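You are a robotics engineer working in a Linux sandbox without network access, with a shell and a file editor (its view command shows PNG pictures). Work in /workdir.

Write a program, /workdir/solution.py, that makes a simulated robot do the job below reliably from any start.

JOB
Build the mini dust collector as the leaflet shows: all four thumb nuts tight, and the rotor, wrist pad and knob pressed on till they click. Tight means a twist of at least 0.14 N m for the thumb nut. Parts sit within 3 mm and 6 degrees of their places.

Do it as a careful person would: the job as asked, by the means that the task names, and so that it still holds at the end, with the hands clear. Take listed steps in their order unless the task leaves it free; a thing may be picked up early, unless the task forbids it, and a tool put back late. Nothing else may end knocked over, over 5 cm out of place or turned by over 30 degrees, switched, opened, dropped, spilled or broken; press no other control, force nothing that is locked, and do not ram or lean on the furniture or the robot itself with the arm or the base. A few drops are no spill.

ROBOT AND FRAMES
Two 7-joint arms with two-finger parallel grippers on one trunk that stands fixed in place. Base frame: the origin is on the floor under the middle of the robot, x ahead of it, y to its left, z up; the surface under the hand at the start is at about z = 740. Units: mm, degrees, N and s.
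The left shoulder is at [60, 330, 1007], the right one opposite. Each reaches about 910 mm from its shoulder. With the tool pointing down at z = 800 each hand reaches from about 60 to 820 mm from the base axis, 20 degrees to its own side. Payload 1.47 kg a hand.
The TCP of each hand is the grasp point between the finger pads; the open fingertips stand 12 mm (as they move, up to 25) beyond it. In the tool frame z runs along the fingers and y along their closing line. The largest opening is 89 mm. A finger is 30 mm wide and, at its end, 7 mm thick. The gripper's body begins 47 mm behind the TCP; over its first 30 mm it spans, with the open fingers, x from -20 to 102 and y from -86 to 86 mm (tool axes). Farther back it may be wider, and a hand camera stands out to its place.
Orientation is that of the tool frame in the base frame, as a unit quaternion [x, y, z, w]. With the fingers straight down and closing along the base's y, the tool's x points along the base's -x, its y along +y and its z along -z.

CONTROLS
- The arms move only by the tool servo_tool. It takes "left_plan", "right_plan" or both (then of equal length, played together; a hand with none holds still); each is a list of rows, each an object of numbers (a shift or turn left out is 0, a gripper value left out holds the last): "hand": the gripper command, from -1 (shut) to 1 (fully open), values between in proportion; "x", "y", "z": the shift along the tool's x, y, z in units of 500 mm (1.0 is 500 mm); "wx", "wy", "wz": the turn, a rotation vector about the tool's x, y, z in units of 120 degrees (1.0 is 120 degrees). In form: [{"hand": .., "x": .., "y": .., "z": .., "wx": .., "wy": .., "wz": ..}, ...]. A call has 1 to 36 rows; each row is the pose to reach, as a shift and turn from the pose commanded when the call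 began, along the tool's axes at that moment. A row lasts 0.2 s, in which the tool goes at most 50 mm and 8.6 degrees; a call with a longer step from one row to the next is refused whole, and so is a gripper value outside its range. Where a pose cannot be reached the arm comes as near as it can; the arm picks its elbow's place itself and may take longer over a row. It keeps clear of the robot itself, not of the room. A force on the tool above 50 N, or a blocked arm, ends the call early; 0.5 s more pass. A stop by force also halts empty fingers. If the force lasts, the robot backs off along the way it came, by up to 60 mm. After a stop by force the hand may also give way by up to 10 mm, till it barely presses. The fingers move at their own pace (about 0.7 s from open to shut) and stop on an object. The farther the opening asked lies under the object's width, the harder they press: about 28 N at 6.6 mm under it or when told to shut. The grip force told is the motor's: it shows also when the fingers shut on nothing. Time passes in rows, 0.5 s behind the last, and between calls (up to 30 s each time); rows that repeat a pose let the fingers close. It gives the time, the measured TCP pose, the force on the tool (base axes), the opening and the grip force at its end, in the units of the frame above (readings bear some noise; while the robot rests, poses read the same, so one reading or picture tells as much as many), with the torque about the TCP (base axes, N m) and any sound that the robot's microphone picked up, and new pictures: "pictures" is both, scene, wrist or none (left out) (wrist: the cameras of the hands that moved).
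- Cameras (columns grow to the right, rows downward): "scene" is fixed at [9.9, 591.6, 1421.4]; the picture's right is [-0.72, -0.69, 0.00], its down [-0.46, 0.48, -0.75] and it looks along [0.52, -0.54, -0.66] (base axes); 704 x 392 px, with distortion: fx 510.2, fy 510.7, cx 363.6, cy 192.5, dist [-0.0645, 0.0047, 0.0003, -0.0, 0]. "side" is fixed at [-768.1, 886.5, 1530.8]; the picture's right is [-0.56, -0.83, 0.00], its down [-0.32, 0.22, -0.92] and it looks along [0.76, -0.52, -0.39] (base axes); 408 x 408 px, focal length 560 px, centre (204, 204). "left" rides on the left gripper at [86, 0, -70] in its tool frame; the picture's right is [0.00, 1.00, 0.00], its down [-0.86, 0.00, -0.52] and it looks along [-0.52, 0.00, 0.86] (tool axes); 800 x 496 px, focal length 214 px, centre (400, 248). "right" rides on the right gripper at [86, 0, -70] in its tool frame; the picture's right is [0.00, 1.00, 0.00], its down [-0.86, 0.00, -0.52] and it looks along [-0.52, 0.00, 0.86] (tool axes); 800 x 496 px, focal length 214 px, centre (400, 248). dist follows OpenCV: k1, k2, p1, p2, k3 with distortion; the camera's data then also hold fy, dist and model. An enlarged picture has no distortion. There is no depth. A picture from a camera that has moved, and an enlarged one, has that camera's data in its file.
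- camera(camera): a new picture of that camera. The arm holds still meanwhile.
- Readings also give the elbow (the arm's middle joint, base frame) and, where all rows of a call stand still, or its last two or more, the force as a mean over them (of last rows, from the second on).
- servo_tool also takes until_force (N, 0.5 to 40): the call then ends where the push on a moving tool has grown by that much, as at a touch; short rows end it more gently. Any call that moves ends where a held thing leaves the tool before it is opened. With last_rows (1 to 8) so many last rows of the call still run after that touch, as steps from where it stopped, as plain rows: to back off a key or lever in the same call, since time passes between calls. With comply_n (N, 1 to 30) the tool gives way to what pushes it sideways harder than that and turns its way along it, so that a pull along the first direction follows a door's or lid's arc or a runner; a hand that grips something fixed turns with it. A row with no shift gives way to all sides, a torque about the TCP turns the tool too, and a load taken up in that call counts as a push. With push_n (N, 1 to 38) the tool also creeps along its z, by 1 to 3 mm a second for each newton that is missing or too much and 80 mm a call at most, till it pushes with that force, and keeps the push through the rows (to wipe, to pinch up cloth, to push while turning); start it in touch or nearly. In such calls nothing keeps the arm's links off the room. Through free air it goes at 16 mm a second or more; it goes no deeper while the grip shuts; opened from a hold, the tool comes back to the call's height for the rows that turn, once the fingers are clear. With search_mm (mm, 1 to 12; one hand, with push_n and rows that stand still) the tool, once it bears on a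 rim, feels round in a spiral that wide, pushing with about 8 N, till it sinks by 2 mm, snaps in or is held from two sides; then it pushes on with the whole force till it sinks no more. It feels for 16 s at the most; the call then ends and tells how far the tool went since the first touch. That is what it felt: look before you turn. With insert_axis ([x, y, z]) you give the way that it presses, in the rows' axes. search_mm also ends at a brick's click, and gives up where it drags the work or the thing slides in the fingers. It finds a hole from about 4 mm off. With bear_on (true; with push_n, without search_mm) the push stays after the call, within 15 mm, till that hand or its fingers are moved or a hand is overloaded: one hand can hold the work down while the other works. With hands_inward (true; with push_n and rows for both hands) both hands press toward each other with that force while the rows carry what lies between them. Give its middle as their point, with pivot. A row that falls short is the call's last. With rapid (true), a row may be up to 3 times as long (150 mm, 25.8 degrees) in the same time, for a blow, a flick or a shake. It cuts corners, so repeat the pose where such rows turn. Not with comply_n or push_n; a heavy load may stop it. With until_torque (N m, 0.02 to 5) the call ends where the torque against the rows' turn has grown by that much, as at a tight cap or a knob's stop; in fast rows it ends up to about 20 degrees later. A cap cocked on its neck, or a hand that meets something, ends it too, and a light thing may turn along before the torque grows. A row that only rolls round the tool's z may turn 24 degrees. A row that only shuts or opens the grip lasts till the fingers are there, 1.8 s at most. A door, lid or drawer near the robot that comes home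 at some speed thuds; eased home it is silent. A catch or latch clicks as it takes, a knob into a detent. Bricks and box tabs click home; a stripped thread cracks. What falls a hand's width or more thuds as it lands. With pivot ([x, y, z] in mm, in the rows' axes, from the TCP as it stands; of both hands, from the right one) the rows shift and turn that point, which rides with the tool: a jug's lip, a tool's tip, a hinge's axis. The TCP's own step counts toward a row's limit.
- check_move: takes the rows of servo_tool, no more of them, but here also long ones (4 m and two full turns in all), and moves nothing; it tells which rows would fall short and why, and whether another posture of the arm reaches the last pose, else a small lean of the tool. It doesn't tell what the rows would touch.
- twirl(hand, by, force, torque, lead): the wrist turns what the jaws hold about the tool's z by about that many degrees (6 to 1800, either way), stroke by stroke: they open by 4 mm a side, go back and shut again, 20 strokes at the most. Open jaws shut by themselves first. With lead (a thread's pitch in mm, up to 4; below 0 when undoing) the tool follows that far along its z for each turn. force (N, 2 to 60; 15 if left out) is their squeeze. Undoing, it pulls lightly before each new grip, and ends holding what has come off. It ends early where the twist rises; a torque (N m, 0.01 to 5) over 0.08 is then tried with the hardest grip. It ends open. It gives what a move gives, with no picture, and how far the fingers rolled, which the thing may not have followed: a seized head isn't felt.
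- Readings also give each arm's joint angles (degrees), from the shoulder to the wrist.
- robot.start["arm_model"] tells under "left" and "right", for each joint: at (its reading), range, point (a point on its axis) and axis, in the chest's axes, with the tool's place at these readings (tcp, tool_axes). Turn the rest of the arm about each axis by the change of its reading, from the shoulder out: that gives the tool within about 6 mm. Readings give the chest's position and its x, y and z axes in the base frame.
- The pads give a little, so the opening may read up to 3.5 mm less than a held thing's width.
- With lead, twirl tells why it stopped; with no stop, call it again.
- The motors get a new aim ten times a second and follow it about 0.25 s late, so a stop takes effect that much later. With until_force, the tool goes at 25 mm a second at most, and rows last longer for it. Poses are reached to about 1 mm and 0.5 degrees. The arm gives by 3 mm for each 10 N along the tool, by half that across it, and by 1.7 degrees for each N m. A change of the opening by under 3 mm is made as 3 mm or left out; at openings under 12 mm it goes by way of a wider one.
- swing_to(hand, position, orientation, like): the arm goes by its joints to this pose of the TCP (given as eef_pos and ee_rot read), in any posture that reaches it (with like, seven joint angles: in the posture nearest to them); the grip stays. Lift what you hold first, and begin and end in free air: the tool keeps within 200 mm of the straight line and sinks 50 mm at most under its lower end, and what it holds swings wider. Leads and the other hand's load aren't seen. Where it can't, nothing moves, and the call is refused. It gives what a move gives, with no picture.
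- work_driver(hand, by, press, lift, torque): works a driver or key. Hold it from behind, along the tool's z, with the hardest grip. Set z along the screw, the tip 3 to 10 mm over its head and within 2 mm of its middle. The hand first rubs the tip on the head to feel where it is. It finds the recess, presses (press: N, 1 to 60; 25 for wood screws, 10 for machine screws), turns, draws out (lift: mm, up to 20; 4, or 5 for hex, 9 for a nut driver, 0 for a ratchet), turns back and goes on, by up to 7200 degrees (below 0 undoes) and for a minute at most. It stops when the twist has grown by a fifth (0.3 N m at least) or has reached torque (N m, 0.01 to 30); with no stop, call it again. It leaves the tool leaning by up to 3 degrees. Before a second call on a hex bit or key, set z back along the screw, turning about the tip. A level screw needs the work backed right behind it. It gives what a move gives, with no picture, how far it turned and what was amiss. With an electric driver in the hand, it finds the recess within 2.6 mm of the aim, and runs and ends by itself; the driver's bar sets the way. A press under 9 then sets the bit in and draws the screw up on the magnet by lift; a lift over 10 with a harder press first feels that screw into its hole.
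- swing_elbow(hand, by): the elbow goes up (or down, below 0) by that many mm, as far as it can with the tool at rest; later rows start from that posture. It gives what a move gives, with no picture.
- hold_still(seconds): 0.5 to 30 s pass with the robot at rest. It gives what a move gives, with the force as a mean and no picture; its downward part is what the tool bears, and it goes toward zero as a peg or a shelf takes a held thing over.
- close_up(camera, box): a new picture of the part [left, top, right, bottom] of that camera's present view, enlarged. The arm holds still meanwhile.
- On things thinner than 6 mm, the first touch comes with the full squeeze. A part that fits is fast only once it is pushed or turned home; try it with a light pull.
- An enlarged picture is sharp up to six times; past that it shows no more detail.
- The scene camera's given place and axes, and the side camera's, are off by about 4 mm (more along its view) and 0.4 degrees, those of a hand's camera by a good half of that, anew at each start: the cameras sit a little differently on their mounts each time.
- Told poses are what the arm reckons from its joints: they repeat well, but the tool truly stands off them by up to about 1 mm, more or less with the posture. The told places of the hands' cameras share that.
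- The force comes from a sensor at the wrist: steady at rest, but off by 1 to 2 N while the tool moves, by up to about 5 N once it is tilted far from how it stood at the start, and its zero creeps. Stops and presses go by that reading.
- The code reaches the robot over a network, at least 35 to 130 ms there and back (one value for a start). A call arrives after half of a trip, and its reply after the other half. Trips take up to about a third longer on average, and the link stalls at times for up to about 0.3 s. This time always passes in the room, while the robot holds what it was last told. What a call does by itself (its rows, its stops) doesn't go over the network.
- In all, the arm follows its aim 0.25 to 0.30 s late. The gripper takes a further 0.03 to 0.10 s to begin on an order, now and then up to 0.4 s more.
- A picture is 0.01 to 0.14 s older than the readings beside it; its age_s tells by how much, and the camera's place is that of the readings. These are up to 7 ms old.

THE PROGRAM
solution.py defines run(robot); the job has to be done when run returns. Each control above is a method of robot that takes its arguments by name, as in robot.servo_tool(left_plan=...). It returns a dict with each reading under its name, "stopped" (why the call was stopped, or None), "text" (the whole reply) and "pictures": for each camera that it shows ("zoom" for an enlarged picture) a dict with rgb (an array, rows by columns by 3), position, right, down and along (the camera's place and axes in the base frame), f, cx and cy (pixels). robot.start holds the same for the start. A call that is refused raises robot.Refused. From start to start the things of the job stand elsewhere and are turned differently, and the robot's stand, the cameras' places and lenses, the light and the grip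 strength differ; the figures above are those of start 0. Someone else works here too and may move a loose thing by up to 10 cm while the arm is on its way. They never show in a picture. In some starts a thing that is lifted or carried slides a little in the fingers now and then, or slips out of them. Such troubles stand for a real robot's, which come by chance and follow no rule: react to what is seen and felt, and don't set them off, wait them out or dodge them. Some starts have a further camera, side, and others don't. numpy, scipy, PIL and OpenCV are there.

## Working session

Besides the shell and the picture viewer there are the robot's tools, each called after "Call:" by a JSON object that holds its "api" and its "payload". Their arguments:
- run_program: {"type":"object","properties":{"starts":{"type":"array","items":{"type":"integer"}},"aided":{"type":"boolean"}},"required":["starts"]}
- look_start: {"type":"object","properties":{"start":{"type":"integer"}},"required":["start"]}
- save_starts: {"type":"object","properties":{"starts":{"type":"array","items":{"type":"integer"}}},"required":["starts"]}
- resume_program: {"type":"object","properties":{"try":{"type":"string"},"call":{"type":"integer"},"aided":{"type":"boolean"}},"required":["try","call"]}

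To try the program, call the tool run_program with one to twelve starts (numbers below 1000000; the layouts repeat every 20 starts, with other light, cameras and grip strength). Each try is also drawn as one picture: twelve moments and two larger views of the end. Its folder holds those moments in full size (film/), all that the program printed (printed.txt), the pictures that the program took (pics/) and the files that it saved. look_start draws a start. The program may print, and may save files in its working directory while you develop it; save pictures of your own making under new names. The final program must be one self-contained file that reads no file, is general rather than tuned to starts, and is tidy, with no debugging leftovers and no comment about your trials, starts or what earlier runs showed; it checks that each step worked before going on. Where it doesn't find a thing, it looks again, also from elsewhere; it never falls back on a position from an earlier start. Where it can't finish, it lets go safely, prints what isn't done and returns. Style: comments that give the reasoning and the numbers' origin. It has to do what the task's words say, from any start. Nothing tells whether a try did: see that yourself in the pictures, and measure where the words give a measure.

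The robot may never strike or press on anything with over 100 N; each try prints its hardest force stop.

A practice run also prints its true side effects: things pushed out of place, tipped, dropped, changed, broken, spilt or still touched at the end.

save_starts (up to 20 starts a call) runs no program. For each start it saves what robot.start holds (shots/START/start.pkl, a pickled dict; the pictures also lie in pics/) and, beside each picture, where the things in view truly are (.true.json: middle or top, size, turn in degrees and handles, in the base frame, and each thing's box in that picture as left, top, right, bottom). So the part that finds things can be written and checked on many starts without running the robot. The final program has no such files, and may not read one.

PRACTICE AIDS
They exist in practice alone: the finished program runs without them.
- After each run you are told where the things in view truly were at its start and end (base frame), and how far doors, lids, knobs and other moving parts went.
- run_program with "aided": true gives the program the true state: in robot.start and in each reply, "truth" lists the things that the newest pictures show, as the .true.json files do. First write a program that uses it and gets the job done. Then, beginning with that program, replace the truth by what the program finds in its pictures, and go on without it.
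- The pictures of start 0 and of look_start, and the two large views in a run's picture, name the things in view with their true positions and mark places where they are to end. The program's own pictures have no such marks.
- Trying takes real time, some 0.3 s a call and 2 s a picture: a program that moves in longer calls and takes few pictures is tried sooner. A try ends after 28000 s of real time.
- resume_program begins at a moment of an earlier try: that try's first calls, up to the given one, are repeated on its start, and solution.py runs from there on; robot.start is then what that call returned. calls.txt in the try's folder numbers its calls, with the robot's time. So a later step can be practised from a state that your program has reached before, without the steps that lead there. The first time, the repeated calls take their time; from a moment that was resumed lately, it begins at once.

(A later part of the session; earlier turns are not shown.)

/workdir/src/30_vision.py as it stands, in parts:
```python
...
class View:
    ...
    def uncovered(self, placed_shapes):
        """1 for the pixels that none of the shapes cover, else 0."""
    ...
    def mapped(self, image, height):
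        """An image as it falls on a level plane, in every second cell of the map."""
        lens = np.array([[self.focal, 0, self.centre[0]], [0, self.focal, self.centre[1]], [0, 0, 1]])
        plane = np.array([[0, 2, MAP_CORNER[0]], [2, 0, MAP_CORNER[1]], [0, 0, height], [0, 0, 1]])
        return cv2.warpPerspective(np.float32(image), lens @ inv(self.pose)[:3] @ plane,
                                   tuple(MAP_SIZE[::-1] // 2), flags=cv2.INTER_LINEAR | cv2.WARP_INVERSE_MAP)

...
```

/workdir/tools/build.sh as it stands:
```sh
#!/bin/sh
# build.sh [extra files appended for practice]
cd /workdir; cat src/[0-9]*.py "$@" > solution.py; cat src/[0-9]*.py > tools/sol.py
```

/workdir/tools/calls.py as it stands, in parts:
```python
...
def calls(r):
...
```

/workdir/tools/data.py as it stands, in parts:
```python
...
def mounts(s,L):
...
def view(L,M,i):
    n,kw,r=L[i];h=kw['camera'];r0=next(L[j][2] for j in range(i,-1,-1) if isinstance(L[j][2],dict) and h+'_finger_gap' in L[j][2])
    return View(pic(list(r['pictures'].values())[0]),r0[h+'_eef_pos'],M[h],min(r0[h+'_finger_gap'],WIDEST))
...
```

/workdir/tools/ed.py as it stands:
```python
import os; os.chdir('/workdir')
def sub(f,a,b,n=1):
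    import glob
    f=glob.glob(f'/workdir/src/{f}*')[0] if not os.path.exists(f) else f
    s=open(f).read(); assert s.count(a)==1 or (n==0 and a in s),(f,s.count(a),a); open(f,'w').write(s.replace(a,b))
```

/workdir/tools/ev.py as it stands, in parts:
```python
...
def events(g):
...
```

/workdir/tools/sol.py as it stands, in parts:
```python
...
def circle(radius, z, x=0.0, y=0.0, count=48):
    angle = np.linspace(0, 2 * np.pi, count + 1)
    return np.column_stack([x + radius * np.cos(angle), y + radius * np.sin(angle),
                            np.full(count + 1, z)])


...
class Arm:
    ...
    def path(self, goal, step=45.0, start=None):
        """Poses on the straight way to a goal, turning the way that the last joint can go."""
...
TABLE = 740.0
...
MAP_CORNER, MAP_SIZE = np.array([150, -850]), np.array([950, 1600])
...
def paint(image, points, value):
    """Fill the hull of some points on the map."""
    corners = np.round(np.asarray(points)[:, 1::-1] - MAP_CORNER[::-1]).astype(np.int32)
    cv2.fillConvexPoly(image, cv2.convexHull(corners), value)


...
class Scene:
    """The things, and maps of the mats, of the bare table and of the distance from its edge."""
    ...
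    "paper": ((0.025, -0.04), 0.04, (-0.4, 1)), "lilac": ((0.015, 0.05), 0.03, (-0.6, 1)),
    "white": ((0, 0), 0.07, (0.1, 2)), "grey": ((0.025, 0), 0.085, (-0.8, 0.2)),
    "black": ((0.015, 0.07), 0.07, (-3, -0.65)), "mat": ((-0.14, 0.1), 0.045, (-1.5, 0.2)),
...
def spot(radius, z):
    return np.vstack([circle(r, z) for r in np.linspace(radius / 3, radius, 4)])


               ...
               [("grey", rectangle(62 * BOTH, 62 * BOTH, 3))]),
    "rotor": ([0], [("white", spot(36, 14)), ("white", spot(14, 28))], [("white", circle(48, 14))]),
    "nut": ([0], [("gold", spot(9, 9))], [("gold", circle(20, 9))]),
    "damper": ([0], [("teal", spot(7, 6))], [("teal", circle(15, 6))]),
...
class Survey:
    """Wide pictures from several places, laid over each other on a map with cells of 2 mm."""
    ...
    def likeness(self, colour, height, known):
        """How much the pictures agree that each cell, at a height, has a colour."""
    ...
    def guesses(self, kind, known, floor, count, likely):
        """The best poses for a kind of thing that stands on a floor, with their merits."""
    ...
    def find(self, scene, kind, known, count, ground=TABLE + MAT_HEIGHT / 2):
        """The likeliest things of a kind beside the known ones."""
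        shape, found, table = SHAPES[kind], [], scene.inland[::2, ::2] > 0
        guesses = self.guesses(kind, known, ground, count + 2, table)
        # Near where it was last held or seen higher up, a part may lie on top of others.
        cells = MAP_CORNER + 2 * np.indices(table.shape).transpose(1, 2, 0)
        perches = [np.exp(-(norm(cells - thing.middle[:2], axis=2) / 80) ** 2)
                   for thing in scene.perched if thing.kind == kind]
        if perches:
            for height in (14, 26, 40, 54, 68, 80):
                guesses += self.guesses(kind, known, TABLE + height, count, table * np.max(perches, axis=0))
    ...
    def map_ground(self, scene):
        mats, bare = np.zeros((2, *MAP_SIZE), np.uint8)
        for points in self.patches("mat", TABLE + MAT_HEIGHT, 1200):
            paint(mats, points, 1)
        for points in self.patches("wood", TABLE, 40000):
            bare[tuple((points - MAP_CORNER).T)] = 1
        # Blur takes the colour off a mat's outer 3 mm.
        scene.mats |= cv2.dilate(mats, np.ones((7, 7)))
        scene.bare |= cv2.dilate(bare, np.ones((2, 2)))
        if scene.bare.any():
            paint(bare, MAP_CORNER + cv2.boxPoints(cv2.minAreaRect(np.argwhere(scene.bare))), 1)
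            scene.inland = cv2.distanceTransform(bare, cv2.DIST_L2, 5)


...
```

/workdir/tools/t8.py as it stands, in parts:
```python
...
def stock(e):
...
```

```bash
cd /workdir && sed -n 271,530p src/80_build.py; cat src/dev_drop.py src/dev_log.py src/dev_trace.py
```

```text
                break
        pose, share = max(fits, key=lambda fit: fit[1])
        if share < FOUND:
            raise Trouble("the assembly is no longer where it was")
        self.scene.move_work(level(pose) @ inv(host.pose) @ self.scene.work.pose)

    def put_down(self, arm, pose):
        self.go(arm, pose)
        arm.feel(raised(pose, 8))
        arm.feel(pose, 3, 1.5)
        self.let_go(arm)

    def set_base(self):
        """Bring the base within reach, and learn from it how far each arm's told height is off."""
        self.gauge_height(self.active)
        way = plan_pull(self.scene, self.arms)
        if way.any():
            self.pull_base(way)
        for arm in self.arms:
            self.gauge_height(arm)

    def gauge_height(self, arm):
        self.scan_work(arm)
        arm, error = self.work_seen_by, self.scene.work.pose[2, 3] - TABLE
        arm.height_error, arm.aim = arm.height_error + error, raised(arm.aim, -error)
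        self.scene.move_work(raised(self.scene.work.pose, -error))

    def pull_base(self, way):
        """Slide the base by its power block, with that end raised a little so that it can't dig in."""
        choices = picks(self.scene, self.arms, self.scene.work)
        if not choices:
            raise Trouble("the base is out of reach")
        arm = choices[0].arm
        hold = self.take_hold(choices[0])
        arm.move(raised(arm.aim, 3))
        short = arm.feel(shift(*way) @ arm.aim, 10)
        arm.feel(raised(arm.aim, -3), 3, 1)
        self.scene.move_work(level(arm.pose @ hold))
        self.work_seen_by = None
        self.let_go(arm)
        if short > 10:
            raise Trouble("the base met something on its way")

    def fetch(self, step, pitch):
        """Pick up a part so that it can go straight into its place. Returns the arm and the seat.

        A part that lies badly, or on the wrong side of the table, is first stood somewhere else.
        """
        scene = self.scene
        for _ in range(5):
            parts = self.measured_parts(step.kind)
            choices = [found for found in (picks(scene, self.arms, part) for part in parts) if found]
            # A part that fell on the assembly hides it and is in the way, so it's taken off first.
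            fallen = [found for found in choices if scene.lies_on_work(found[0].thing)]
            plans = [plan_fitting(scene, step, found, pitch) for found in choices if not fallen]
            if any(plans):
                pick, seat = min(filter(None, plans), key=lambda plan: plan[0].cost)
                if self.work_seen_by is not pick.arm:
                    self.scan_work(pick.arm)
                self.pick_up(pick)
                return pick.arm, seat
            pick, rest = plan_clearing(scene, self.arms, step, fallen or choices)
            self.pick_up(pick)
            self.put_down(pick.arm, rest)
        raise Trouble("no grip on it was found that lets it go in")

    def set_in(self, arm, step, seat):
        """Lower the held part into its place by sight and feel, and let go of it."""
        host = self.scene.of_kind(step.host)[0]

        def hand_at(height):
            return raised(host.pose @ seat, height) @ inv(arm.hold)

        def height():
            return step.height(inv(host.pose @ seat) @ arm.pose @ arm.hold)

        self.go(arm, hand_at(step.mouth))
        for nudge in NUDGES:
            self.measure_hold(arm)
            self.measure_host(arm, host, apply(host.pose @ seat, (0, 0, step.mouth)))
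            aside = shift(*apply(turn(z=yaw_of(arm.pose)), (*nudge, 0)))
            if arm.feel(aside @ hand_at(step.mouth + 3)) > 3:
                raise Trouble("something is in the way over its place")
            arm.settle(aside @ hand_at(step.mouth + 3))
            # A damper is let go in the air; the others go on till they bear.
            bottom = step.release or -3
            # At each stop the arm gives way to a push from the side, so the next try binds less.
            for force in (3, 5, 6, 6, 6):
                before = height()
                arm.feel(raised(arm.aim, bottom - before), force, 1.5)
                if height() < bottom + 2 or (force > 3 and height() > before - 0.8):
                    break
            self.measure_hold(arm)
            if step.kind == "nut" and height() < 0:
                raise Trouble("it slides past the thread")
            if height() < step.inside:
                self.let_go(arm)
                return
            arm.feel(raised(arm.aim, step.mouth + 3 - height()), 8)
        raise Trouble("it did not go into its place")

    def place(self, step, pitch):
        # A part that slipped out of the fingers may have fallen right into its place.
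        part = next((part for part in self.measured_parts(step.kind)
                     if step.has(inv(self.seat_of(step, part.pose)) @ part.pose)), None)
        if not part:
            arm, seat = self.fetch(step, pitch)
            part = arm.load
            self.set_in(arm, step, seat)
        part.built_in, part.pose = True, self.seat_of(step, part.pose)
        try:
            if self.inspect(self.active, step, part) > step.resting:
                raise Trouble("it is not down in its place")
        except Trouble:
            part.built_in = part.measured = False
            raise
        return part

    def handiest(self, point):
        """The arm that works best straight over a point."""
        return min(self.arms, key=lambda arm: arm.strain(down(point, arm.outward(point) + 180))
                   + (arm is not self.active))

    def tighten(self, step, nut):
        """Run a nut down its stud in strokes of the wrist, then twist it tight."""
        # The fingertips stay 3.5 mm over the frame, so that the pads have all of the nut.
        grip_point = (0, 0, 3.5 + fingertip(NUT_WIDTH))
        arm = self.handiest(apply(self.seat_of(step), grip_point))
        if self.work_seen_by is not arm:
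            self.scan_work(arm)
        wound, sweep = plan_stroke(self.scene, arm, apply(self.seat_of(step), grip_point))
        self.go(arm, wound, NUT_OPENING)
        if arm.feel(wound, 3, 3) > 3:
            raise Trouble("the fingers touched something beside the nut")
        # Six turns bring it down; the strokes suffice for twice as many.
        for _ in range(round(12 * 360 / sweep)):
            arm.settle(wound)
            self.grip_nut(arm)
            met_twist = arm.spin(sweep, until_torque=0.07)
            self.wind_back(arm, wound)
            if met_twist and self.twist(arm, wound, sweep) >= TIGHT:
                if self.inspect(arm, step, nut) > 2:
                    raise Trouble("it jams above the frame")
                return
        raise Trouble("it did not get tight")

    @staticmethod
    def grip_nut(arm):
        arm.grip(0)
        if abs(arm.gap - NUT_WIDTH) > 3.5:
            raise Trouble("the fingers did not close on the nut")

    @staticmethod
    def wind_back(arm, wound):
        arm.grip(NUT_OPENING)
        arm.spin(arm.roll(arm.aim) - arm.roll(wound))

    def twist(self, arm, wound, sweep):
        """Turn a nut on in small steps. Returns the greatest twist that it bore at rest.

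        The pads ride over its knurls at about 0.2 N m, once in 30 degrees, so it can't be stripped.
        """
        arm.settle(wound)
        zero, most = arm.read("ft_torque")[2], 0.0
        self.grip_nut(arm)
        for turned in range(5, min(sweep, 90) + 1, 5):
            arm.play([arm.aim @ turn(z=5)] * 3)
            most = max(most, arm.read("ft_torque")[2] - zero)
            if most > TIGHT + 0.03 or (turned >= 30 and most < 0.05):
                break
        self.wind_back(arm, wound)
        return most

    def press(self, step, part, clicks):
        """Press a part home with the shut fingertips, harder and harder till it clicks."""
        tip_point = (0, 0, part.shape.size[2] + fingertip(0))
        arm = self.handiest(apply(part.pose, tip_point))
        if self.link.clicks == clicks:
            if self.work_seen_by is not arm:
                self.scan_work(arm)
            on_top = plan_press(self.scene, arm, apply(part.pose, tip_point))
            self.go(arm, on_top, 0)
            arm.feel(raised(on_top, 4))
            arm.feel(raised(on_top, -step.mouth), 3, 1)
            for force in (10, 18, 26, 33, 38, 38):
                # The arm bends aside as it pushes, by 0.15 mm for each newton; that is given back.
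                aside = shift(*0.15 * arm.read("contact_force")[:2])
                arm.play([aside @ arm.aim] * 8, push_n=force)
                if self.link.clicks > clicks:
                    break
            # The push has left the commanded pose up to 25 mm below the hand.
            arm.play(arm.path(raised(arm.aim, 40), 6))
            arm.aim = arm.pose
        if self.inspect(arm, step, part) > 2.5 or self.link.clicks == clicks:
            raise Trouble("it did not click home")

    def fit(self, step, attempt, clicks):
        if step not in self.placed:
            # If a slanted grip keeps failing, the part is stood up for a plain one.
            self.placed[step] = self.place(step, 0 if attempt % 4 > 1 else step.pitch)
        if step.kind == "nut":
            self.tighten(step, self.placed[step])
        elif step.kind in FASTENED:
            self.press(step, self.placed[step], clicks)

    def free_hands(self):
        """Put a part that is still held back where it lay, and open the fingers."""
        for arm in self.arms:
            arm.aim = arm.pose
            if arm.load and arm.grips:
                self.put_down(arm, self.last_pick.tool)
            elif arm.grips:
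                self.let_go(arm)
            elif arm.load:
                arm.load.pose, arm.load = arm.pose @ arm.hold, None

    def keep_trying(self, name, action):
        """Do something; when it fails, take stock of the table and try again."""
        self.scene.failed_picks = []
        for attempt in range(ATTEMPTS):
            try:
                if attempt:
                    self.free_hands()
                    self.take_stock()
                self.last_pick = None
                return action(attempt)
            except (Trouble, self.link.robot.Refused) as trouble:
                print(f"{name}: {trouble}")
                self.work_seen_by = None
                if self.last_pick:
                    self.scene.failed_picks.append(self.last_pick)
        raise Trouble(f"{ATTEMPTS} attempts at the {name} failed")


def run(robot):
    builder, left = Builder(robot), list(STEPS)
    try:
        builder.prepare()
        builder.take_stock()
        builder.keep_trying("base", lambda attempt: builder.set_base())
        while left:
            step, clicks = left[0], builder.link.clicks
            builder.keep_trying(step.name, lambda attempt: builder.fit(step, attempt, clicks))
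            left.pop(0)
    except (Trouble, robot.Refused) as trouble:
        print(f"Giving up: {trouble}.")
    try:
        builder.free_hands()
        for arm in builder.arms:
            builder.park(arm)
    except (Trouble, robot.Refused) as trouble:
        print(f"The hands could not be drawn back: {trouble}.")
    print("Not done: " + ", ".join(step.name for step in left) if left else "The dust collector is built.")
def _drops():
    """practice only: let go of parts on their way, to try the recovery"""
    g=globals(); rng=np.random.default_rng(); st=dict(n={},armed=None,lost=None,fails=0)
    LIMIT=dict(damper=2,frame=1,nut=3,rotor=2,cover=1,filter=2,grille=2,knob=2,pad=2)
    f0=Arm.follow
    def follow(self,poses,gap=None):
        if st['armed'] and self.load and len(poses)>5:
            k=st['armed']; st['armed']=None; st['n'][k]=st['n'].get(k,0)+1; st['lost']=k; st['fails']=-1
            i=int(len(poses)*rng.random()**.6); i=max(1,min(i,len(poses)-2)); w=min(self.gap+30,WIDEST)
            if i>3: f0(self,poses[:i-2])
            rows=poses[max(i-2,0) if i>3 else 0:i+2]; plan=[]
            for j,p in enumerate(rows):
                c=inv(self.aim)@p; plan.append(dict(zip(("x","y","z","wx","wy","wz"),np.concatenate([c[:3,3]/500,rotvec(c)/120]).tolist())))
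                if j>=len(rows)-2: plan[-1]['hand']=float(2*w/WIDEST-1)
            self.link.call('servo_tool',**{self.side+'_plan':plan}); self.aim=self.pose
            say('DROP',k,i,len(poses),apply(poses[i-1]@self.hold,self.load.shape.middle).round())
            raise Trouble('dropped for practice')
        return f0(self,poses,gap)
    Arm.follow=follow
    s0=Builder.set_in
    def set_in(self,arm,step,seat):
        if st['n'].get(step.kind,0)<LIMIT[step.kind] and rng.random()<(.35 if step.kind in('damper','nut') else .7): st['armed']=step.kind
        try: return s0(self,arm,step,seat)
        finally: st['armed']=None
    Builder.set_in=set_in
    t0=Looker.take_stock
    def take_stock(self):
        t0(self); k=st['lost']; st['lost']=None; R=self.link.robot
        if k and R.truth:
            R.camera(camera='scene'); T=[t for t in R.truth if t['name']==NAME[k]]
            say('TRUE',k,*[f"{t['centre']} y{t['yaw']} t{t['tilt']} {t['foot_top_z']}" for t in T])
            if len(T)==1 and (T[0]['tilt']>8 or T[0]['foot_top_z'][0]>748):
                th=Thing(k,shift(*T[0]['centre'])@shift(*-SHAPES[k].middle)); keep=self.scene.things
                self.scene.things=[t for t in keep if t.kind!=k]+[Thing(k,raised(th.pose,T[0]['foot_top_z'][1]-T[0]['centre'][2]-SHAPES[k].middle[2]))]
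                try: self.pair(th); say('PAIR',k,R._n)
                except Trouble: pass
                pickle.dump(([(t.kind,t.pose,t.built_in) for t in keep],np.packbits(self.scene.mats),np.packbits(self.scene.bare),[a.height_error for a in sorted(self.arms,key=lambda a:a.side)],T[0]),open(f'scene{R._n}.pkl','wb'))
                self.scene.things=keep
    Looker.take_stock=take_stock
    fit0=Builder.fit
    def fit(self,step,attempt,clicks):
        if attempt==0: st['fails']=0
        try: return fit0(self,step,attempt,clicks)
        except Trouble:
            st['fails']+=1
            if st['fails']<3: raise
            say('SKIP',step.name); _print('SKIP',step.name); self.free_hands()
            if step.kind in('frame','cover'): raise RuntimeError('stop')
    Builder.fit=fit
    g['_print']=print; g['print']=say
_drops()


# ================================================================ practice only
import pickle, time, traceback, builtins
np.set_printoptions(precision=2, suppress=True, linewidth=200)
NAME={'base':'collector base','cover':'collector cover','frame':'fan frame','grille':'grille','filter':'pleated filter','rotor':'fan rotor','knob':'speed knob','nut':'thumb nut','damper':'rubber damper','pad':'wrist pad'}
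_LOG=[None]
def say(*a):
    if _LOG[0] is None: _LOG[0]=open('log.txt','w')
    builtins.print(*a,file=_LOG[0],flush=True)
class Spy:
    def __init__(s,robot):
        s._r=robot; s.start=robot.start; s._f=open('calls.pkl','wb'); s._n=0; s._keep('start',{},robot.start); s.truth=robot.start.get('truth')
    def _keep(s,name,kw,r):
        if isinstance(r,dict):
            r=dict(r); r['pictures']={c:{k:v for k,v in p.items() if k!='rgb'}|{'sum':int(np.asarray(p['rgb']).sum(dtype=np.int64))} for c,p in r.get('pictures',{}).items()}
        pickle.dump((name,kw,r),s._f); s._f.flush()
    def __getattr__(s,name):
        f=getattr(s._r,name)
        if name=='Refused': return f
        def g(**kw):
            s._n+=1
            try: r=f(**kw)
            except s._r.Refused as e:
                s._keep(name,kw,str(e)); say(f'#{s._n}',name,'REFUSED',e); raise
            s._keep(name,kw,r)
            if r.get('truth'): s.truth=r['truth']
            h=kw.get('hand') or ('left' if 'left_plan' in kw else 'right' if 'right_plan' in kw else None)
            if name=='hold_still': h=getattr(s,'_h','left')
            if h and name!='check_move':
                s.__dict__['_h']=h
                extra=[l for l in r['text'].split('\n') if l and not l.startswith(('left_','right_','time_s','chest','left joints','right joints','stopped'))]
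                rows=kw.get(h+'_plan',[{}]); R=np.eye(4);R[:3,:3]=Rotation.from_quat(r[h+'_ee_rot']).as_matrix()
                say(f'#{s._n} {r["time_s"]}s {h[0]}',name if name!='servo_tool' else f'n{len(rows)}'+(f' g{(rows[-1]["hand"]+1)*44.4:.0f}' if 'hand' in rows[-1] else ''),
                    *[f'{k}={v}' for k,v in kw.items() if not k.endswith('_plan') and k!='hand'],'p',r[h+'_eef_pos'],f'y{yaw_of(R):.1f} t{180-tilt_of(R):.1f} q{r[h+"_joint angles"][6]:.0f}','F',r[h+'_contact_force'],'T',r[h+'_ft_torque'],'gap',r[h+'_finger_gap'],r[h+'_grip_force'],*(['STOP',r['stopped'].split('; the commanded')[0].replace('stopped in ','').replace('the force on the tool changed by as much as was asked','touch')] if r['stopped'] else []),*extra)
            else: say(f'#{s._n}',name,*kw.values() if name!='check_move' else [r['text']])
            return r
        return g
    _h='left'
def true_poses(truth):
    T={}
    for k,n in NAME.items():
        T[k]=[shift(*t['centre'][:2],t['foot_top_z'][0])@turn(z=t['yaw']) for t in truth if t['name']==n and not t['tilt']]
    return T
_main=globals().get('run')
def run(robot):
    t0=time.time()
    try: (globals().get('explore') or _main)(Spy(robot))
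    except Exception: say(traceback.format_exc()); builtins.print(traceback.format_exc()[-300:])
    say('real time',round(time.time()-t0),'cpu',round(time.process_time()))
def _trace():
    g=globals(); short=lambda P:f"{P[:3,3].round(2)} y{yaw_of(P):.1f} t{tilt_of(P):.1f}"
    kind_of={id(s):k for k,s in SHAPES.items()}; quiet=[0]
    f0=g['fit_pose']
    def fit(shape,pose,views,slack,reach=2.0,axes=np.eye(4)):
        P,s=f0(shape,pose,views,slack,reach,axes)
        if not quiet[0] and id(shape) in kind_of:
            d=(apply(P,shape.middle)-apply(pose,shape.middle))@axes[:3,:3]
            say('   fit',kind_of[id(shape)],short(P),'d',d.round(2),(rotvec(P@inv(pose))@axes[:3,:3]).round(1),f's{s:.2f} n{sum(len(v.edges(shape,P)[0]) for v in views)}','R'+str(rotvec(P).round(1)))
        return P,s
    g['fit_pose']=fit
    def hush(f,after=None):
        def w(*a,**k):
            quiet[0]+=1
            try: r=f(*a,**k)
            finally: quiet[0]-=1
            if after: after(a,r)
            return r
        return w
    g['locate']=hush(g['locate'],lambda a,r:say('   locate',a[0],short(r[0]),f'moved {norm((r[0]-a[1])[:3,3]):.1f} s{r[1]:.2f}','R'+str(rotvec(r[0]).round(1))))
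    Survey.find=hush(Survey.find,lambda a,r:say('   find',a[2],*[t.middle.round() for t in r]))
    def name(x):
        if isinstance(x,Pick): return f'{x.thing.kind} {x.arm.side} cost{x.cost:.1f} p{x.grasp.pitch:.0f} o{x.grasp.offset} open{x.opening:.0f} {short(x.tool)}'
        return x.side if isinstance(x,Arm) else x.name if isinstance(x,Step) else x.kind if isinstance(x,Thing) else ''
    def wrap_(cls,n):
        f=getattr(cls,n)
        def w(self,*a):
            say('>>',n,*[name(x) for x in a],f'cpu{time.process_time():.0f}')
            try: r=f(self,*a)
            except Trouble as e:
                if not getattr(e,'said',0): e.said=1; say('!! TROUBLE',n,e)
                raise
            if n in('inspect','twist'): say('<<',n,round(r,3))
            if n=='gauge_height': say('CORR',self.active.side,-self.active.height_error)
            if n=='measure_hold': say('<< hold',a[0].load.kind,a[0].hold[:3,3].round(2),rotvec(inv(self.last_pick.grasp.tool)@inv(a[0].hold)).round(1),'foot on work',apply(inv(self.scene.work.pose)@a[0].pose@a[0].hold,(0,0,0)).round(2))
            return r
        setattr(cls,n,w)
    for n in('take_stock','scan','scan_work','inspect'): wrap_(Looker,n)
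    for n in('take_hold','measure_hold','put_down','pull_base','gauge_height','set_in','tighten','twist','press','fit','free_hands'): wrap_(Builder,n)
_trace()
```

```bash
cd /workdir && cat tools/t8.py && cat tools/tw.py && cat tools/ev.py && cat tools/calls.py
```

```text
"""take_stock on the surveys after drops"""
from t7 import *
def built(e):
    b=tpose([t for t in e['T'] if t['name']==NAME['base']][0]);out=[Thing('base',b)];P={'base':b}
    for st in STEPS:
        if st.host not in P: continue
        seat=P[st.host]@st.seat
        for t in e['T']:
            if t['name']==NAME[st.kind] and t is not e['t'] and norm(apply(seat,SHAPES[st.kind].middle)-t['centre'])<4: out.append(Thing(st.kind,seat));P[st.kind]=seat;t['in']=1
    for t in out: t.built_in=t.measured=True
    return out
def stock(e):
    lk=Looker.__new__(Looker);lk.scene=Scene();lk.arms=[]
    L,M=e['L'],e['M'];f='/workdir/pics/first_'+os.path.basename(e['d'])+'.pkl'
    if not os.path.exists(f):
        su=Survey([view(L,M,i) for i,c in enumerate(L) if c[0]=='camera' and c[1]['camera']!='scene'][:6]);su.map_ground(lk.scene)
        pickle.dump((np.packbits(lk.scene.mats),np.packbits(lk.scene.bare),su.find(lk.scene,'leaflet',[],1)[0].pose),open(f,'wb'))
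    m,b,lf=pickle.load(open(f,'rb'));sc=lk.scene;sc.mats,sc.bare=(np.unpackbits(x).reshape(MAP_SIZE) for x in(m,b))
    k=e['kind'];at=e['at']+[0,0,10]
    if k=='cover': at=at+apply(turn(z=e['t']['yaw']),(0,64,-60))
    sc.things=built(e)+[Thing('leaflet',lf),Thing(k,shift(*at))]
    su=Survey([view(L,M,i) for i in e['cams']]);lk.survey=lambda:su;lk.take_stock();return sc
if __name__=='__main__':
  for e in events(sys.argv[1]):
    if len(sys.argv)>2 and e['id'] not in sys.argv[2:] and e['kind'] not in sys.argv[2:]: continue
    if not any(t['name']==NAME['base'] for t in e['T']): continue
    t0=time.time();sc=stock(e);bad=[]
    for t in e['T']:
        k=KIND[t['name']]
        if k=='base' or t.get('in'): continue
        d=min((x.middle-t['centre'] for x in sc.loose(k)),key=norm,default=np.ones(3)*999)
        if norm(d[:2])>7 or abs(d[2])>(7 if k in SMALL else 20): bad.append((k,t['centre'],d.round()))
    p=np.argwhere(sc.inland>0)+MAP_CORNER
    print(e['id'],e['kind'],*bad,*([p.min(0),p.max(0)] if p[:,0].min()<240 else []),end='; ' if not bad else '\n',flush=True)
from data import *
done={}
ims=[]
for d in sorted(glob.glob('/workdir/runs/01[0147]_start*')):
    s=int(d.split('start')[1])
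    if s%20 in done or not os.path.exists(d+'/calls.pkl'): continue
    L=calls(d);M=mounts(d,L);S=[view(L,M,i) for i,c in enumerate(L) if c[0]=='camera' and c[1]['camera']!='scene'][:6]
    if len(S)<6: continue
    sc=Scene();su=Survey(S);su.map_ground(sc);p=np.argwhere(sc.inland>0)+MAP_CORNER
    done[s%20]=(s,p.min(0),p.max(0))
    tot=w=0
    for v in S:
        k=v.mapped(v.uncovered(v.blockers[:1]),TABLE)*v.nearness**3;tot=tot+k[...,None]*v.mapped(v.rgb,TABLE);w=w+k
    im=np.uint8(tot/(w[...,None]+1e-6))[...,::-1].copy();cs,_=cv2.findContours(np.uint8(sc.inland[::2,::2]>0),0,2);cv2.drawContours(im,cs,-1,(0,0,255),2)
    im=cv2.resize(im[::-1,::-1],None,fx=.45,fy=.45,interpolation=cv2.INTER_AREA);cv2.putText(im,str(s),(5,15),0,.5,(0,255,255));ims.append((s%20,im))
for k in sorted(done): print(k,*done[k])
ims=[i for _,i in sorted(ims,key=lambda e:e[0])]
while len(ims)%4: ims.append(ims[0]*0)
cv2.imwrite('pics/a.png',np.vstack([np.hstack(ims[i:i+4]) for i in range(0,len(ims),4)]))
"""events(run glob): drops with the survey after them and the truth"""
from data import *
def tpose(t): return shift(*t['centre'])@turn(z=t['yaw'])@shift(*-SHAPES[KIND[t['name']]].middle)
def events(g):
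    for d in sorted(glob.glob(f'/workdir/runs/{g}')):
        ls=open(d+'/log.txt').read().split('\n');L=None
        for i,l in enumerate(ls):
            if l.startswith('TRUE'):
                if L is None: L=calls(d);M=mounts(d,L)
                num=lambda x:int(x.split()[0][1:]);k=l.split()[1]
                j=max(a for a in range(i) if ls[a].startswith('>> take_stock'))
                cams=[num(x) for x in ls[j:i] if re.match(r'#\d+ camera (left|right)',x)][:6]
                last=next(x for x in ls[j::-1] if re.match(r'#\d+ [\d.]+s',x) and ' p [' in x);at=np.array(eval(re.search(r' p (\[.*?\])',last)[1]))
                n=max(num(x) for x in ls[j:i] if x.startswith('#'));T=[t for t in L[n][2]['truth'] if t['name'] in KIND]
                j0=max(a for a in range(j) if ls[a].startswith('>> take_hold'));n0=min(num(x) for x in ls[j0:] if ' close_up' in x);T0=[t for t in L[n0][2]['truth'] if t['name']==NAME[k]]
                C=[t for t in T if t['name']==NAME[k]]
                if not C: continue
                t=max(C,key=lambda t:min([norm(np.subtract(t['centre'],u['centre'])) for u in T0]+[99])-norm(t['centre']-at)/100)
                e=next((a for a in range(i+1,len(ls)) if ls[a].startswith(('>> take_hold','>> take_stock'))),len(ls));z=[num(x) for x in ls[i:e] if ' close_up' in x]
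                yield dict(id=f'{d.split("start")[1]}:{i+1}',d=d,kind=k,t=t,T=T,at=at,L=L,M=M,cams=cams,zooms=z,found=[x for x in ls[j:i] if x.startswith('   find '+k)][:1])
def best_pair(e):
    P=[[view(e['L'],e['M'],i) for i in e['zooms'][a:a+2]] for a in range(0,len(e['zooms'])-1,2)];c=np.array(e['t']['centre'])
    P=[p for p in P if all(v.shows(c[None])[0] for v in p)]
    return (P[-1] if e['kind'] not in('nut','damper') else min(P,key=lambda p:norm(p[0].project(c)-[400,248]))) if P else None
if __name__=='__main__':
    for e in events(sys.argv[1]):
        f=[np.array([float(x) for x in m.split()]) for m in re.findall(r'\[(.*?)\]',e['found'][0])] if e['found'] else []
        d=min(((x-e['t']['centre']) for x in f),key=norm,default=None)
        if d is None or norm(d)>5: print(e['id'],e['kind'],e['t']['centre'],'t',e['t']['tilt'],'from hand',round(norm((e['at']-e['t']['centre'])[:2])),'find err',d)
import pickle,glob,cv2,numpy as np,os,re
def folder(r):
    r=str(r); g=[r] if os.path.isdir(r) else sorted(glob.glob(f'/workdir/runs/*_start{r}')) if '_' not in r else glob.glob(f'/workdir/runs/*{r.split("_")[0]}_start{r.split("_")[1]}'); return g[-1]
def calls(r):
    d=folder(r);f=open(d+'/calls.pkl','rb');L=[]
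    try:
        while 1: L.append(pickle.load(f))
    except (EOFError,pickle.UnpicklingError): pass
    fs=sorted(glob.glob(d+'/pics/*.png'),key=lambda p:int(os.path.basename(p).split('_')[0]))
    q={}
    for p in fs: q.setdefault(os.path.basename(p)[:-4].split('_')[1],[]).append(p)
    for n,kw,r in L:
        if isinstance(r,dict):
            for c,p in r['pictures'].items(): p['file']=q[c].pop(0) if q.get(c) else None
    return L
def pic(p):
    p=dict(p);p['rgb']=cv2.imread(p['file'])[...,::-1].copy()
    if int(p['rgb'].sum(dtype=np.int64))!=p['sum']: print('picture differs',p['file'])
    return p
```

```bash
cd /workdir && export PYTHONPATH=$PYTHONPATH:tools && sh tools/build.sh && cat > tools/t9.py <<'E'
"""draw the survey of some drop events with the table's outline and the rotor guesses"""
from t8 import *
ims=[]
for e in events(sys.argv[1]):
    if e['id'] not in sys.argv[2:]: continue
    sc=stock(e);S=[view(e['L'],e['M'],i) for i in e['cams']];su=Survey(S)
    tot=w=0
    for v in S:
        k=v.mapped(v.uncovered(v.blockers[:1]),TABLE+14)*v.nearness;tot=tot+k[...,None]*v.mapped(v.rgb,TABLE+14);w=w+k
    im=np.uint8(tot/(w[...,None]+1e-6))[...,::-1].copy();cs,_=cv2.findContours(np.uint8(sc.inland[::2,::2]>0),0,2);cv2.drawContours(im,cs,-1,(0,0,255),1)
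    known=[t for t in sc.things if t.kind not in('rotor','nut','damper','knob')]
    G=su.guesses('rotor',known,TABLE+3,4,sc.inland[::2,::2]>0)
    print(e['id'],[(round(m,2),p[:2,3]) for m,p in G],[t['centre'] for t in e['T'] if t['name']=='fan rotor'],np.argwhere(sc.inland>0).min(0)+MAP_CORNER)
    lk=np.uint8(255*su.likeness('white',TABLE+17,[t for t in known if t.kind=='leaflet']));lk=np.dstack([lk,lk,np.uint8(sc.bare[::2,::2]*100)])
    ims.append(np.hstack([im[::-1,::-1],lk[::-1,::-1]]))
cv2.imwrite('pics/a.png',np.vstack(ims))
E
python tools/t9.py '017_*22[56]' 225:230 226:391
```

```text
225:230 [(0.33, array([ 308., -636.])), (0.27, array([ 376., -726.])), (0.26, array([ 502., -726.])), (0.24, array([ 584., -726.]))] [[432.0, 122.0, 760.0]] [ 308 -726]
226:391 [(0.32, array([ 466., -818.])), (0.24, array([ 408., -600.])), (0.24, array([ 786., -818.])), (0.24, array([1062., -818.]))] [[556.0, 37.0, 760.0]] [ 408 -818]
```

View /workdir/pics/a.png

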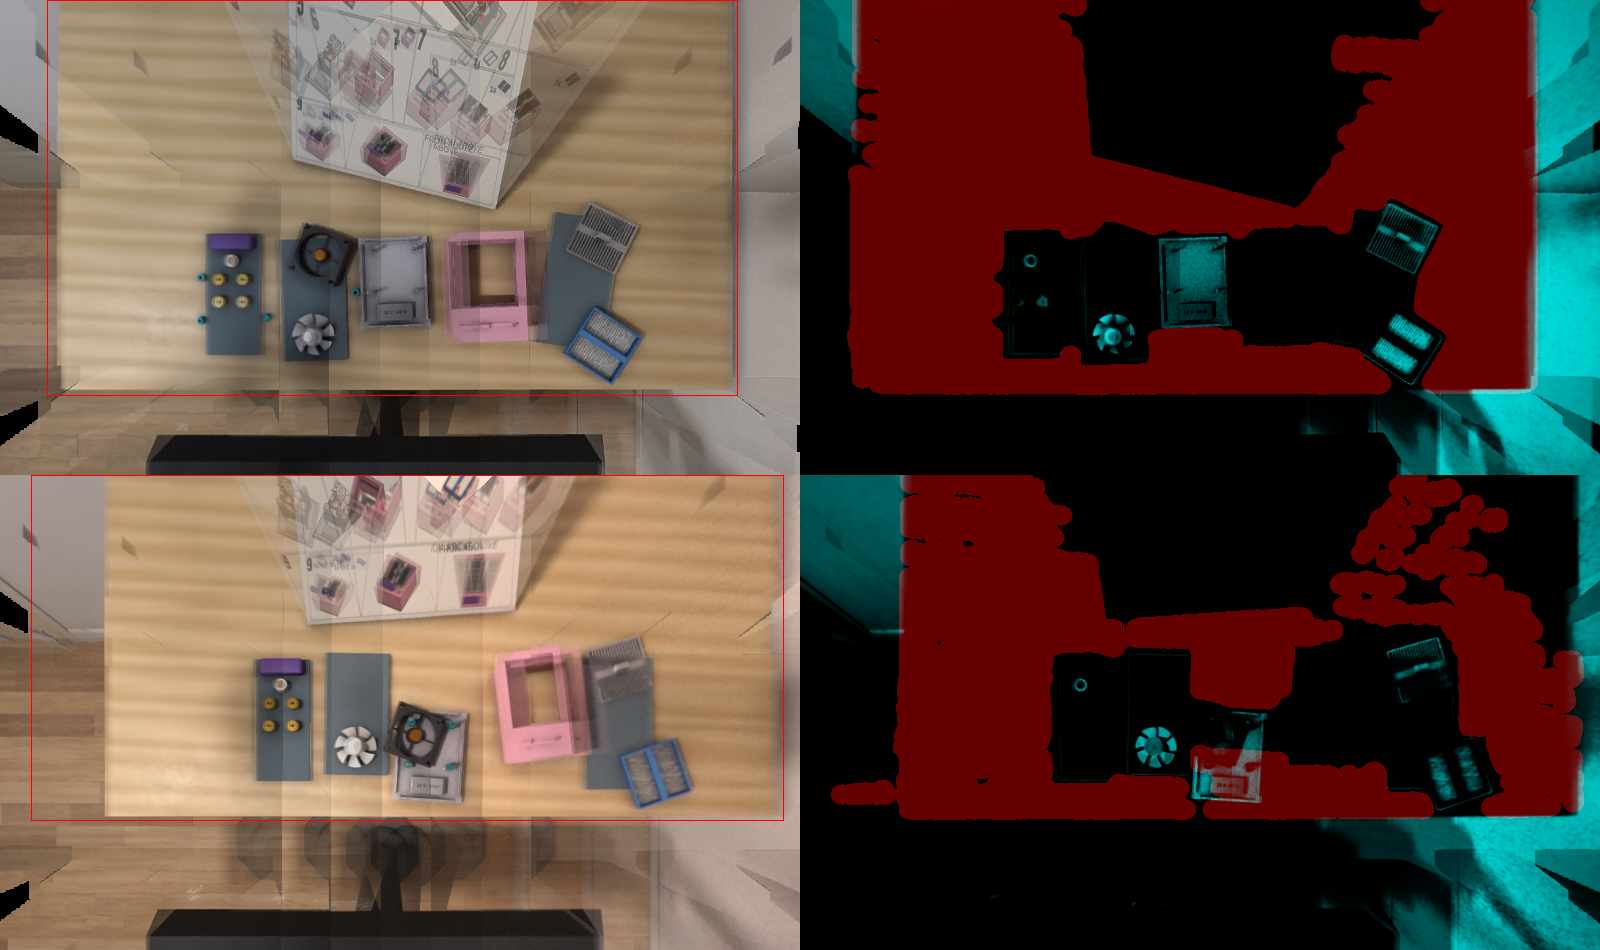

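```bash
cd /workdir && export PYTHONPATH=$PYTHONPATH:tools && cat tools/data.py && cat > tools/tw2.py <<'E'
from data import *
out={}
for d in sorted(glob.glob('/workdir/runs/01[01347]_start*')):
    s=int(d.split('start')[1])
    if not os.path.exists(d+'/calls.pkl'): continue
    L=calls(d);M=mounts(d,L);I=[i for i,c in enumerate(L) if c[0]=='camera' and c[1]['camera']!='scene']
    for k in range(0,min(len(I)-5,18),6):
        S=[view(L,M,i) for i in I[k:k+6]]
        su=Survey(S);lk=su.likeness('wood',TABLE,[]);tot=w=0
        for v,t in zip(S,su.tints):
            q=v.mapped(v.uncovered(v.blockers[:1]),TABLE)*v.nearness;tot=tot+q[...,None]*v.mapped(t,TABLE);w=w+q
        sc=Scene();su.map_ground(sc)
        out[s,k//6]=(np.float16(lk),np.float16(tot/(w[...,None]+1e-6))[::2,::2],np.packbits(sc.bare))
        p=np.argwhere(sc.bare);r=cv2.minAreaRect(p)
        rows=np.flatnonzero(sc.bare.mean(1)>.15);cols=np.flatnonzero(sc.bare.mean(0)>.15)
        print(s,k//6,'ang',round((r[2]+45)%90-45,1),p.min(0)+MAP_CORNER,(p.max(0)+MAP_CORNER)[1],'|',rows[0]+150,cols[0]-850,cols[-1]-850,end=' ;; ' if k<12 and len(I)>k+11 else '\n')
pickle.dump(out,open('pics/ground.pkl','wb'))
E
python tools/tw2.py
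```

```text
import sys,pickle,time,os,re,glob
sys.path.insert(0,'/workdir/tools')
from sol import *
from calls import calls,pic,folder
from lay import truth
np.set_printoptions(precision=2,suppress=True,linewidth=200)
NAME={'base':'collector base','cover':'collector cover','frame':'fan frame','grille':'grille','filter':'pleated filter','rotor':'fan rotor','knob':'speed knob','nut':'thumb nut','damper':'rubber damper','pad':'wrist pad'}
KIND={v:k for k,v in NAME.items()}
STARTS=[121,122,123,124,126,127,128,129,131,132,133,134,137,139]
def mounts(s,L):
    f=folder(s)+'/mounts.pkl'; f='/workdir/pics/mounts_'+os.path.basename(folder(s))+'.pkl'
    if not os.path.exists(f):
        M={};V={'left':[],'right':[]};r0=L[0][2]
        for n,kw,r in L:
            if isinstance(r,dict) and 'left_finger_gap' in r: r0=r
            if n=='close_up' and kw['box']==[260,262,540,436]: V[kw['camera']].append(FingerView(pic(r['pictures']['zoom']),min(WIDEST,r0[kw['camera']+'_finger_gap'])))
        for h in V: M[h]=mount_from_fingers(V[h][-3:])[0]
        pickle.dump(M,open(f,'wb'))
    return pickle.load(open(f,'rb'))
def view(L,M,i):
    n,kw,r=L[i];h=kw['camera'];r0=next(L[j][2] for j in range(i,-1,-1) if isinstance(L[j][2],dict) and h+'_finger_gap' in L[j][2])
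    return View(pic(list(r['pictures'].values())[0]),r0[h+'_eef_pos'],M[h],min(r0[h+'_finger_gap'],WIDEST))
def load(s,scans=False):
    L=calls(s);M=mounts(s,L);S=[view(L,M,i) for i,c in enumerate(L) if c[0]=='camera'][:6]
    T=[dict(t,kind=KIND[t['name']]) for t in L[0][2].get('truth') or truth(int(str(s).split('_')[-1])%20) if t['name'] in KIND]
    if not scans: return S,T
    C={};ls=open(folder(s)+'/log.txt').read().split('\n')
    for a,b in zip(ls,ls[1:]):
        if a.startswith('SCAN'): w=a.split();C.setdefault(tuple(round(float(x)) for x in w[2:5]),[]).append(int(b.split()[0][1:]))
    for t in T: t['views']=(lambda I:lambda:[view(L,M,i) for i in I])(C[tuple(round(x) for x in t['centre'])])
    return S,T
def overlay(v,things,g=.8,k=1):
    im=(255*(v.rgb[...,::-1]/255.)**g).astype(np.uint8);im=cv2.resize(im,None,fx=k,fy=k,interpolation=cv2.INTER_CUBIC)
    for shape,pose in things:
      p,n=v.edges(shape,pose);uv=v.project(p)
      if len(p):
        for a,e in zip(uv,v.nearest_edges(uv,n,3)): cv2.circle(im,tuple(int(x) for x in np.round(((a+.5)*k-.5)*8)),7,(0,255,0) if abs(e)<1.5 else (0,0,255),-1,cv2.LINE_AA,3)
    return im
def crop(v,things,c,r,size=250):
    uv=v.project(np.array(c,float));h=r*v.scale(c);k=size/2/h;im=overlay(v,things,k=k)
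    return cv2.getRectSubPix(im,(size,size),tuple(float(x) for x in (uv+.5)*k-.5))
def tile(ims,cols,out='/workdir/pics/a.png'):
    ims=list(ims)
    while len(ims)%cols: ims.append(ims[0]*0)
    cv2.imwrite(out,np.vstack([np.hstack(ims[i:i+cols]) for i in range(0,len(ims),cols)]))
def saved_scene(s):
    th,m,b=pickle.load(open(f'/workdir/pics/scene{s}.pkl','rb'));sc=Scene();sc.things=[Thing(*t) for t in th];sc.mats,sc.bare=(np.unpackbits(x).reshape(MAP_SIZE) for x in(m,b));t=sc.bare*0;paint(t,MAP_CORNER+np.argwhere(sc.bare),1);sc.inland=cv2.distanceTransform(t,cv2.DIST_L2,5);return sc
123 0 ang 0.2 [ 356 -826] 557 | 360 -824 549
137 0 ang 0.0 [ 452 -726] 649 | 456 -726 649
121 0 ang 0.2 [ 252 -678] 597 | 260 -676 595
122 0 ang 0.0 [ 408 -720] 555 | 410 -718 551
124 0 ang 0.0 [ 306 -716] 595 | 310 -716 593
126 0 ang 0.0 [ 408 -710] 555 | 410 -710 551
127 0 ang 0.0 [ 304 -724] 595 | 310 -722 595
128 0 ang 0.0 [ 360 -712] 591 | 362 -712 563
129 0 ang -0.2 [ 360 -714] 591 | 362 -714 589
131 0 ang 0.2 [ 252 -716] 595 | 260 -716 595
132 0 ang 0.0 [ 358 -718] 597 | 360 -718 597
133 0 ang 0.0 [ 408 -678] 591 | 410 -676 591
134 0 ang 0.3 [ 308 -716] 599 | 310 -716 597
139 0 ang 0.1 [ 254 -712] 551 | 260 -712 549
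200 0 ang 0.3 [ 356 -678] 591 | 362 -678 591 ;; 200 1 ang 0.0 [ 352 -678] 701 | 360 -676 699 ;; 200 2 ang 0.0 [ 358 -678] 729 | 360 -676 703
215 0 ang 0.0 [ 306 -712] 555 | 310 -712 549 ;; 215 1 ang 0.0 [ 308 -826] 563 | 312 -826 549 ;; 215 2 ang 0.0 [ 306 -826] 695 | 310 -826 553
201 0 ang 0.2 [ 252 -678] 597 | 260 -678 597
202 0 ang 0.0 [ 408 -714] 555 | 410 -714 551 ;; 202 1 ang 0.0 [ 406 -826] 555 | 410 -824 553
203 0 ang 0.2 [ 360 -718] 555 | 360 -716 551 ;; 203 1 ang 0.0 [ 352 -828] 555 | 360 -828 551 ;; 203 2 ang 0.0 [ 360 -824] 553 | 360 -820 551
207 0 ang 0.0 [ 306 -716] 597 | 310 -714 595 ;; 207 1 ang 0.0 [ 310 -776] 607 | 312 -776 601 ;; 207 2 ang 0.0 [ 302 -776] 611 | 310 -776 605
208 0 ang 0.2 [ 358 -716] 595 | 360 -716 593 ;; 208 1 ang 0.4 [ 352 -776] 609 | 360 -776 601 ;; 208 2 ang 0.0 [ 358 -776] 697 | 362 -774 601
211 0 ang 0.6 [ 250 -716] 599 | 260 -716 599
213 0 ang 0.0 [ 408 -678] 593 | 410 -678 591
214 0 ang 0.0 [ 308 -716] 591 | 312 -716 589 ;; 214 1 ang 0.0 [ 310 -726] 655 | 312 -726 649
217 0 ang 0.3 [ 458 -714] 593 | 460 -714 593 ;; 217 1 ang 0.0 [ 446 -728] 653 | 460 -728 649 ;; 217 2 ang 0.4 [ 454 -728] 657 | 462 -726 649
219 0 ang 0.4 [ 254 -718] 553 | 260 -718 551 ;; 219 1 ang 0.0 [ 262 -826] 557 | 262 -826 551 ;; 219 2 ang 0.3 [ 250 -824] 555 | 260 -824 551
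224 0 ang -0.3 [ 306 -714] 597 | 310 -714 595 ;; 224 1 ang 0.0 [ 310 -778] 607 | 310 -778 601 ;; 224 2 ang 0.0 [ 308 -776] 623 | 310 -776 601
225 0 ang 0.0 [ 308 -714] 599 | 312 -714 597 ;; 225 1 ang 0.0 [ 310 -726] 651 | 312 -726 649 ;; 225 2 ang 0.0 [ 310 -726] 655 | 312 -726 649
226 0 ang 0.1 [ 408 -714] 561 | 410 -712 551 ;; 226 1 ang 0.0 [ 408 -826] 553 | 412 -824 551 ;; 226 2 ang 0.0 [ 410 -818] 687 | 412 -816 551
229 0 ang 0.0 [ 360 -716] 595 | 360 -716 593 ;; 229 1 ang 0.0 [ 358 -726] 651 | 360 -726 649 ;; 229 2 ang 0.0 [ 358 -726] 661 | 360 -726 649
230 0 ang 0.2 [ 408 -716] 557 | 410 -714 551 ;; 230 1 ang 0.0 [ 404 -826] 559 | 410 -826 553 ;; 230 2 ang 0.0 [ 408 -828] 557 | 412 -826 551
231 0 ang 0.1 [ 252 -716] 599 | 262 -716 597 ;; 231 1 ang 0.7 [ 260 -726] 651 | 262 -726 651 ;; 231 2 ang 0.2 [ 254 -728] 657 | 260 -728 653
232 0 ang 0.0 [ 360 -722] 591 | 360 -720 591 ;; 232 1 ang 0.0 [ 354 -778] 603 | 360 -776 599 ;; 232 2 ang 0.0 [ 360 -776] 605 | 360 -774 599
236 0 ang 0.0 [ 408 -714] 557 | 410 -714 549 ;; 236 1 ang 0.0 [ 404 -828] 585 | 410 -826 551 ;; 236 2 ang 0.0 [ 408 -826] 555 | 410 -824 551
238 0 ang 0.0 [ 310 -678] 599 | 312 -678 599 ;; 238 1 ang 0.2 [ 310 -678] 699 | 312 -676 699 ;; 238 2 ang 0.0 [ 310 -678] 705 | 312 -676 701
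239 0 ang 0.5 [ 252 -718] 553 | 260 -716 551 ;; 239 1 ang -0.9 [ 260 -826] 555 | 262 -826 551 ;; 239 2 ang 0.9 [ 246 -826] 557 | 258 -824 553
```

```bash
cd /workdir && export PYTHONPATH=$PYTHONPATH:tools && python - <<'E'
from ed import *
sub('55','''        if scene.bare.any():
            paint(bare, MAP_CORNER + cv2.boxPoints(cv2.minAreaRect(np.argwhere(scene.bare))), 1)
            scene.inland = cv2.distanceTransform(bare, cv2.DIST_L2, 5)
''','''        # The table stands square to the robot. Streaks of the floor look like it, but are too small to count.
        rows, columns = (np.flatnonzero(scene.bare.mean(axis) > 0.15) for axis in (1, 0))
        if len(rows) and len(columns):
            table[rows[0]:rows[-1], columns[0]:columns[-1]] = 1
            scene.inland = cv2.distanceTransform(table, cv2.DIST_L2, 5)
''')
sub('55',"mats, bare = np.zeros((2, *MAP_SIZE), np.uint8)","mats, bare, table = np.zeros((3, *MAP_SIZE), np.uint8)")
sub('55','''    "rotor": ([0], [("white", spot(36, 14)), ("white", spot(14, 28))], [("white", circle(48, 14))]),''',
'''    "rotor": ([0], [("white", spot(36, 14)), ("white", spot(14, 28))],
              [("white", circle(radius, 14)) for radius in (47, 51, 55)]),''')
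sub('55',"scene.inland[::2, ::2] > 0","scene.inland[::2, ::2] > 8")
sub('55','"white": ((0, 0), 0.07, (0.1, 2))','"white": ((0, 0), 0.07, (0, 2))')
E
sh tools/build.sh; time python tools/t8.py '017_*'
```

```text
224:187 damper; 224:299 damper; 224:493 frame; 224:1175 cover; 224:1308 filter; 224:1362 filter; 224:1460 grille; 224:1544 grille; 225:154 damper; 225:230 damper; 225:597 nut; 225:771 nut; 225:1468 rotor; 225:1525 rotor; 225:1653 cover; 226:153 damper; 226:391 frame; 226:525 nut; 226:598 nut; 226:693 nut; 226:1310 cover ('cover', [534.0, -150.0, 807.0], array([ -1.,  -5., -29.]))
229:228 damper; 229:295 damper; 229:533 frame; 230:227 damper; 230:374 damper; 231:334 frame; 231:795 nut; 231:1299 filter; 231:1352 filter; 231:1471 grille; 232:148 damper; 232:255 damper; 232:489 frame; 232:730 nut; 232:1233 filter; 232:1309 filter; 232:1409 grille; 236:159 damper; 236:307 damper; 238:134 damper; 238:209 damper; 238:942 nut; 238:1250 nut; 238:1404 rotor; Not found on the table: damper
238:1595 cover ('damper', [527.0, 61.0, 756.0], array([999., 999., 999.])) ('rotor', [578.0, 84.0, 774.0], array([ 496., -739.,  -21.]))
239:150 damper; 239:716 frame; 239:993 nut; 239:1181 nut ('nut', [407.0, 30.0, 782.0], array([-11.,   4., -28.])) ('rotor', [393.0, 30.0, 760.0], array([ 135., -837.,   -6.]))
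239:1892 rotor; 239:1972 rotor; 239:2248 filter; 
Still running in the background as job /tmp/bash_jobs.1000/734c99c0b187 (pid 19434).
```

```bash
cd /workdir && export PYTHONPATH=$PYTHONPATH:tools && tail -c 300 /tmp/bash_jobs.1000/734c99c0b187/stdout; python tools/t9.py '017_*239' 239:1181
```

```text
239:150 damper; 239:716 frame; 239:993 nut; 239:1181 nut ('nut', [407.0, 30.0, 782.0], array([-11.,   4., -28.])) ('rotor', [393.0, 30.0, 760.0], array([ 135., -837.,   -6.]))
239:1892 rotor; 239:1972 rotor; 239:2248 filter; 239:2333 filter; 239:2509 knob; 239:2565 knob; 239:2710 pad; 239:2762 pad; 239:1181 [(0.22, array([ 544., -826.])), (0.2, array([ 392., -826.])), (0.18, array([1060., -818.])), (0.18, array([ 312., -824.]))] [[393.0, 30.0, 760.0]] [ 256 -826]
```

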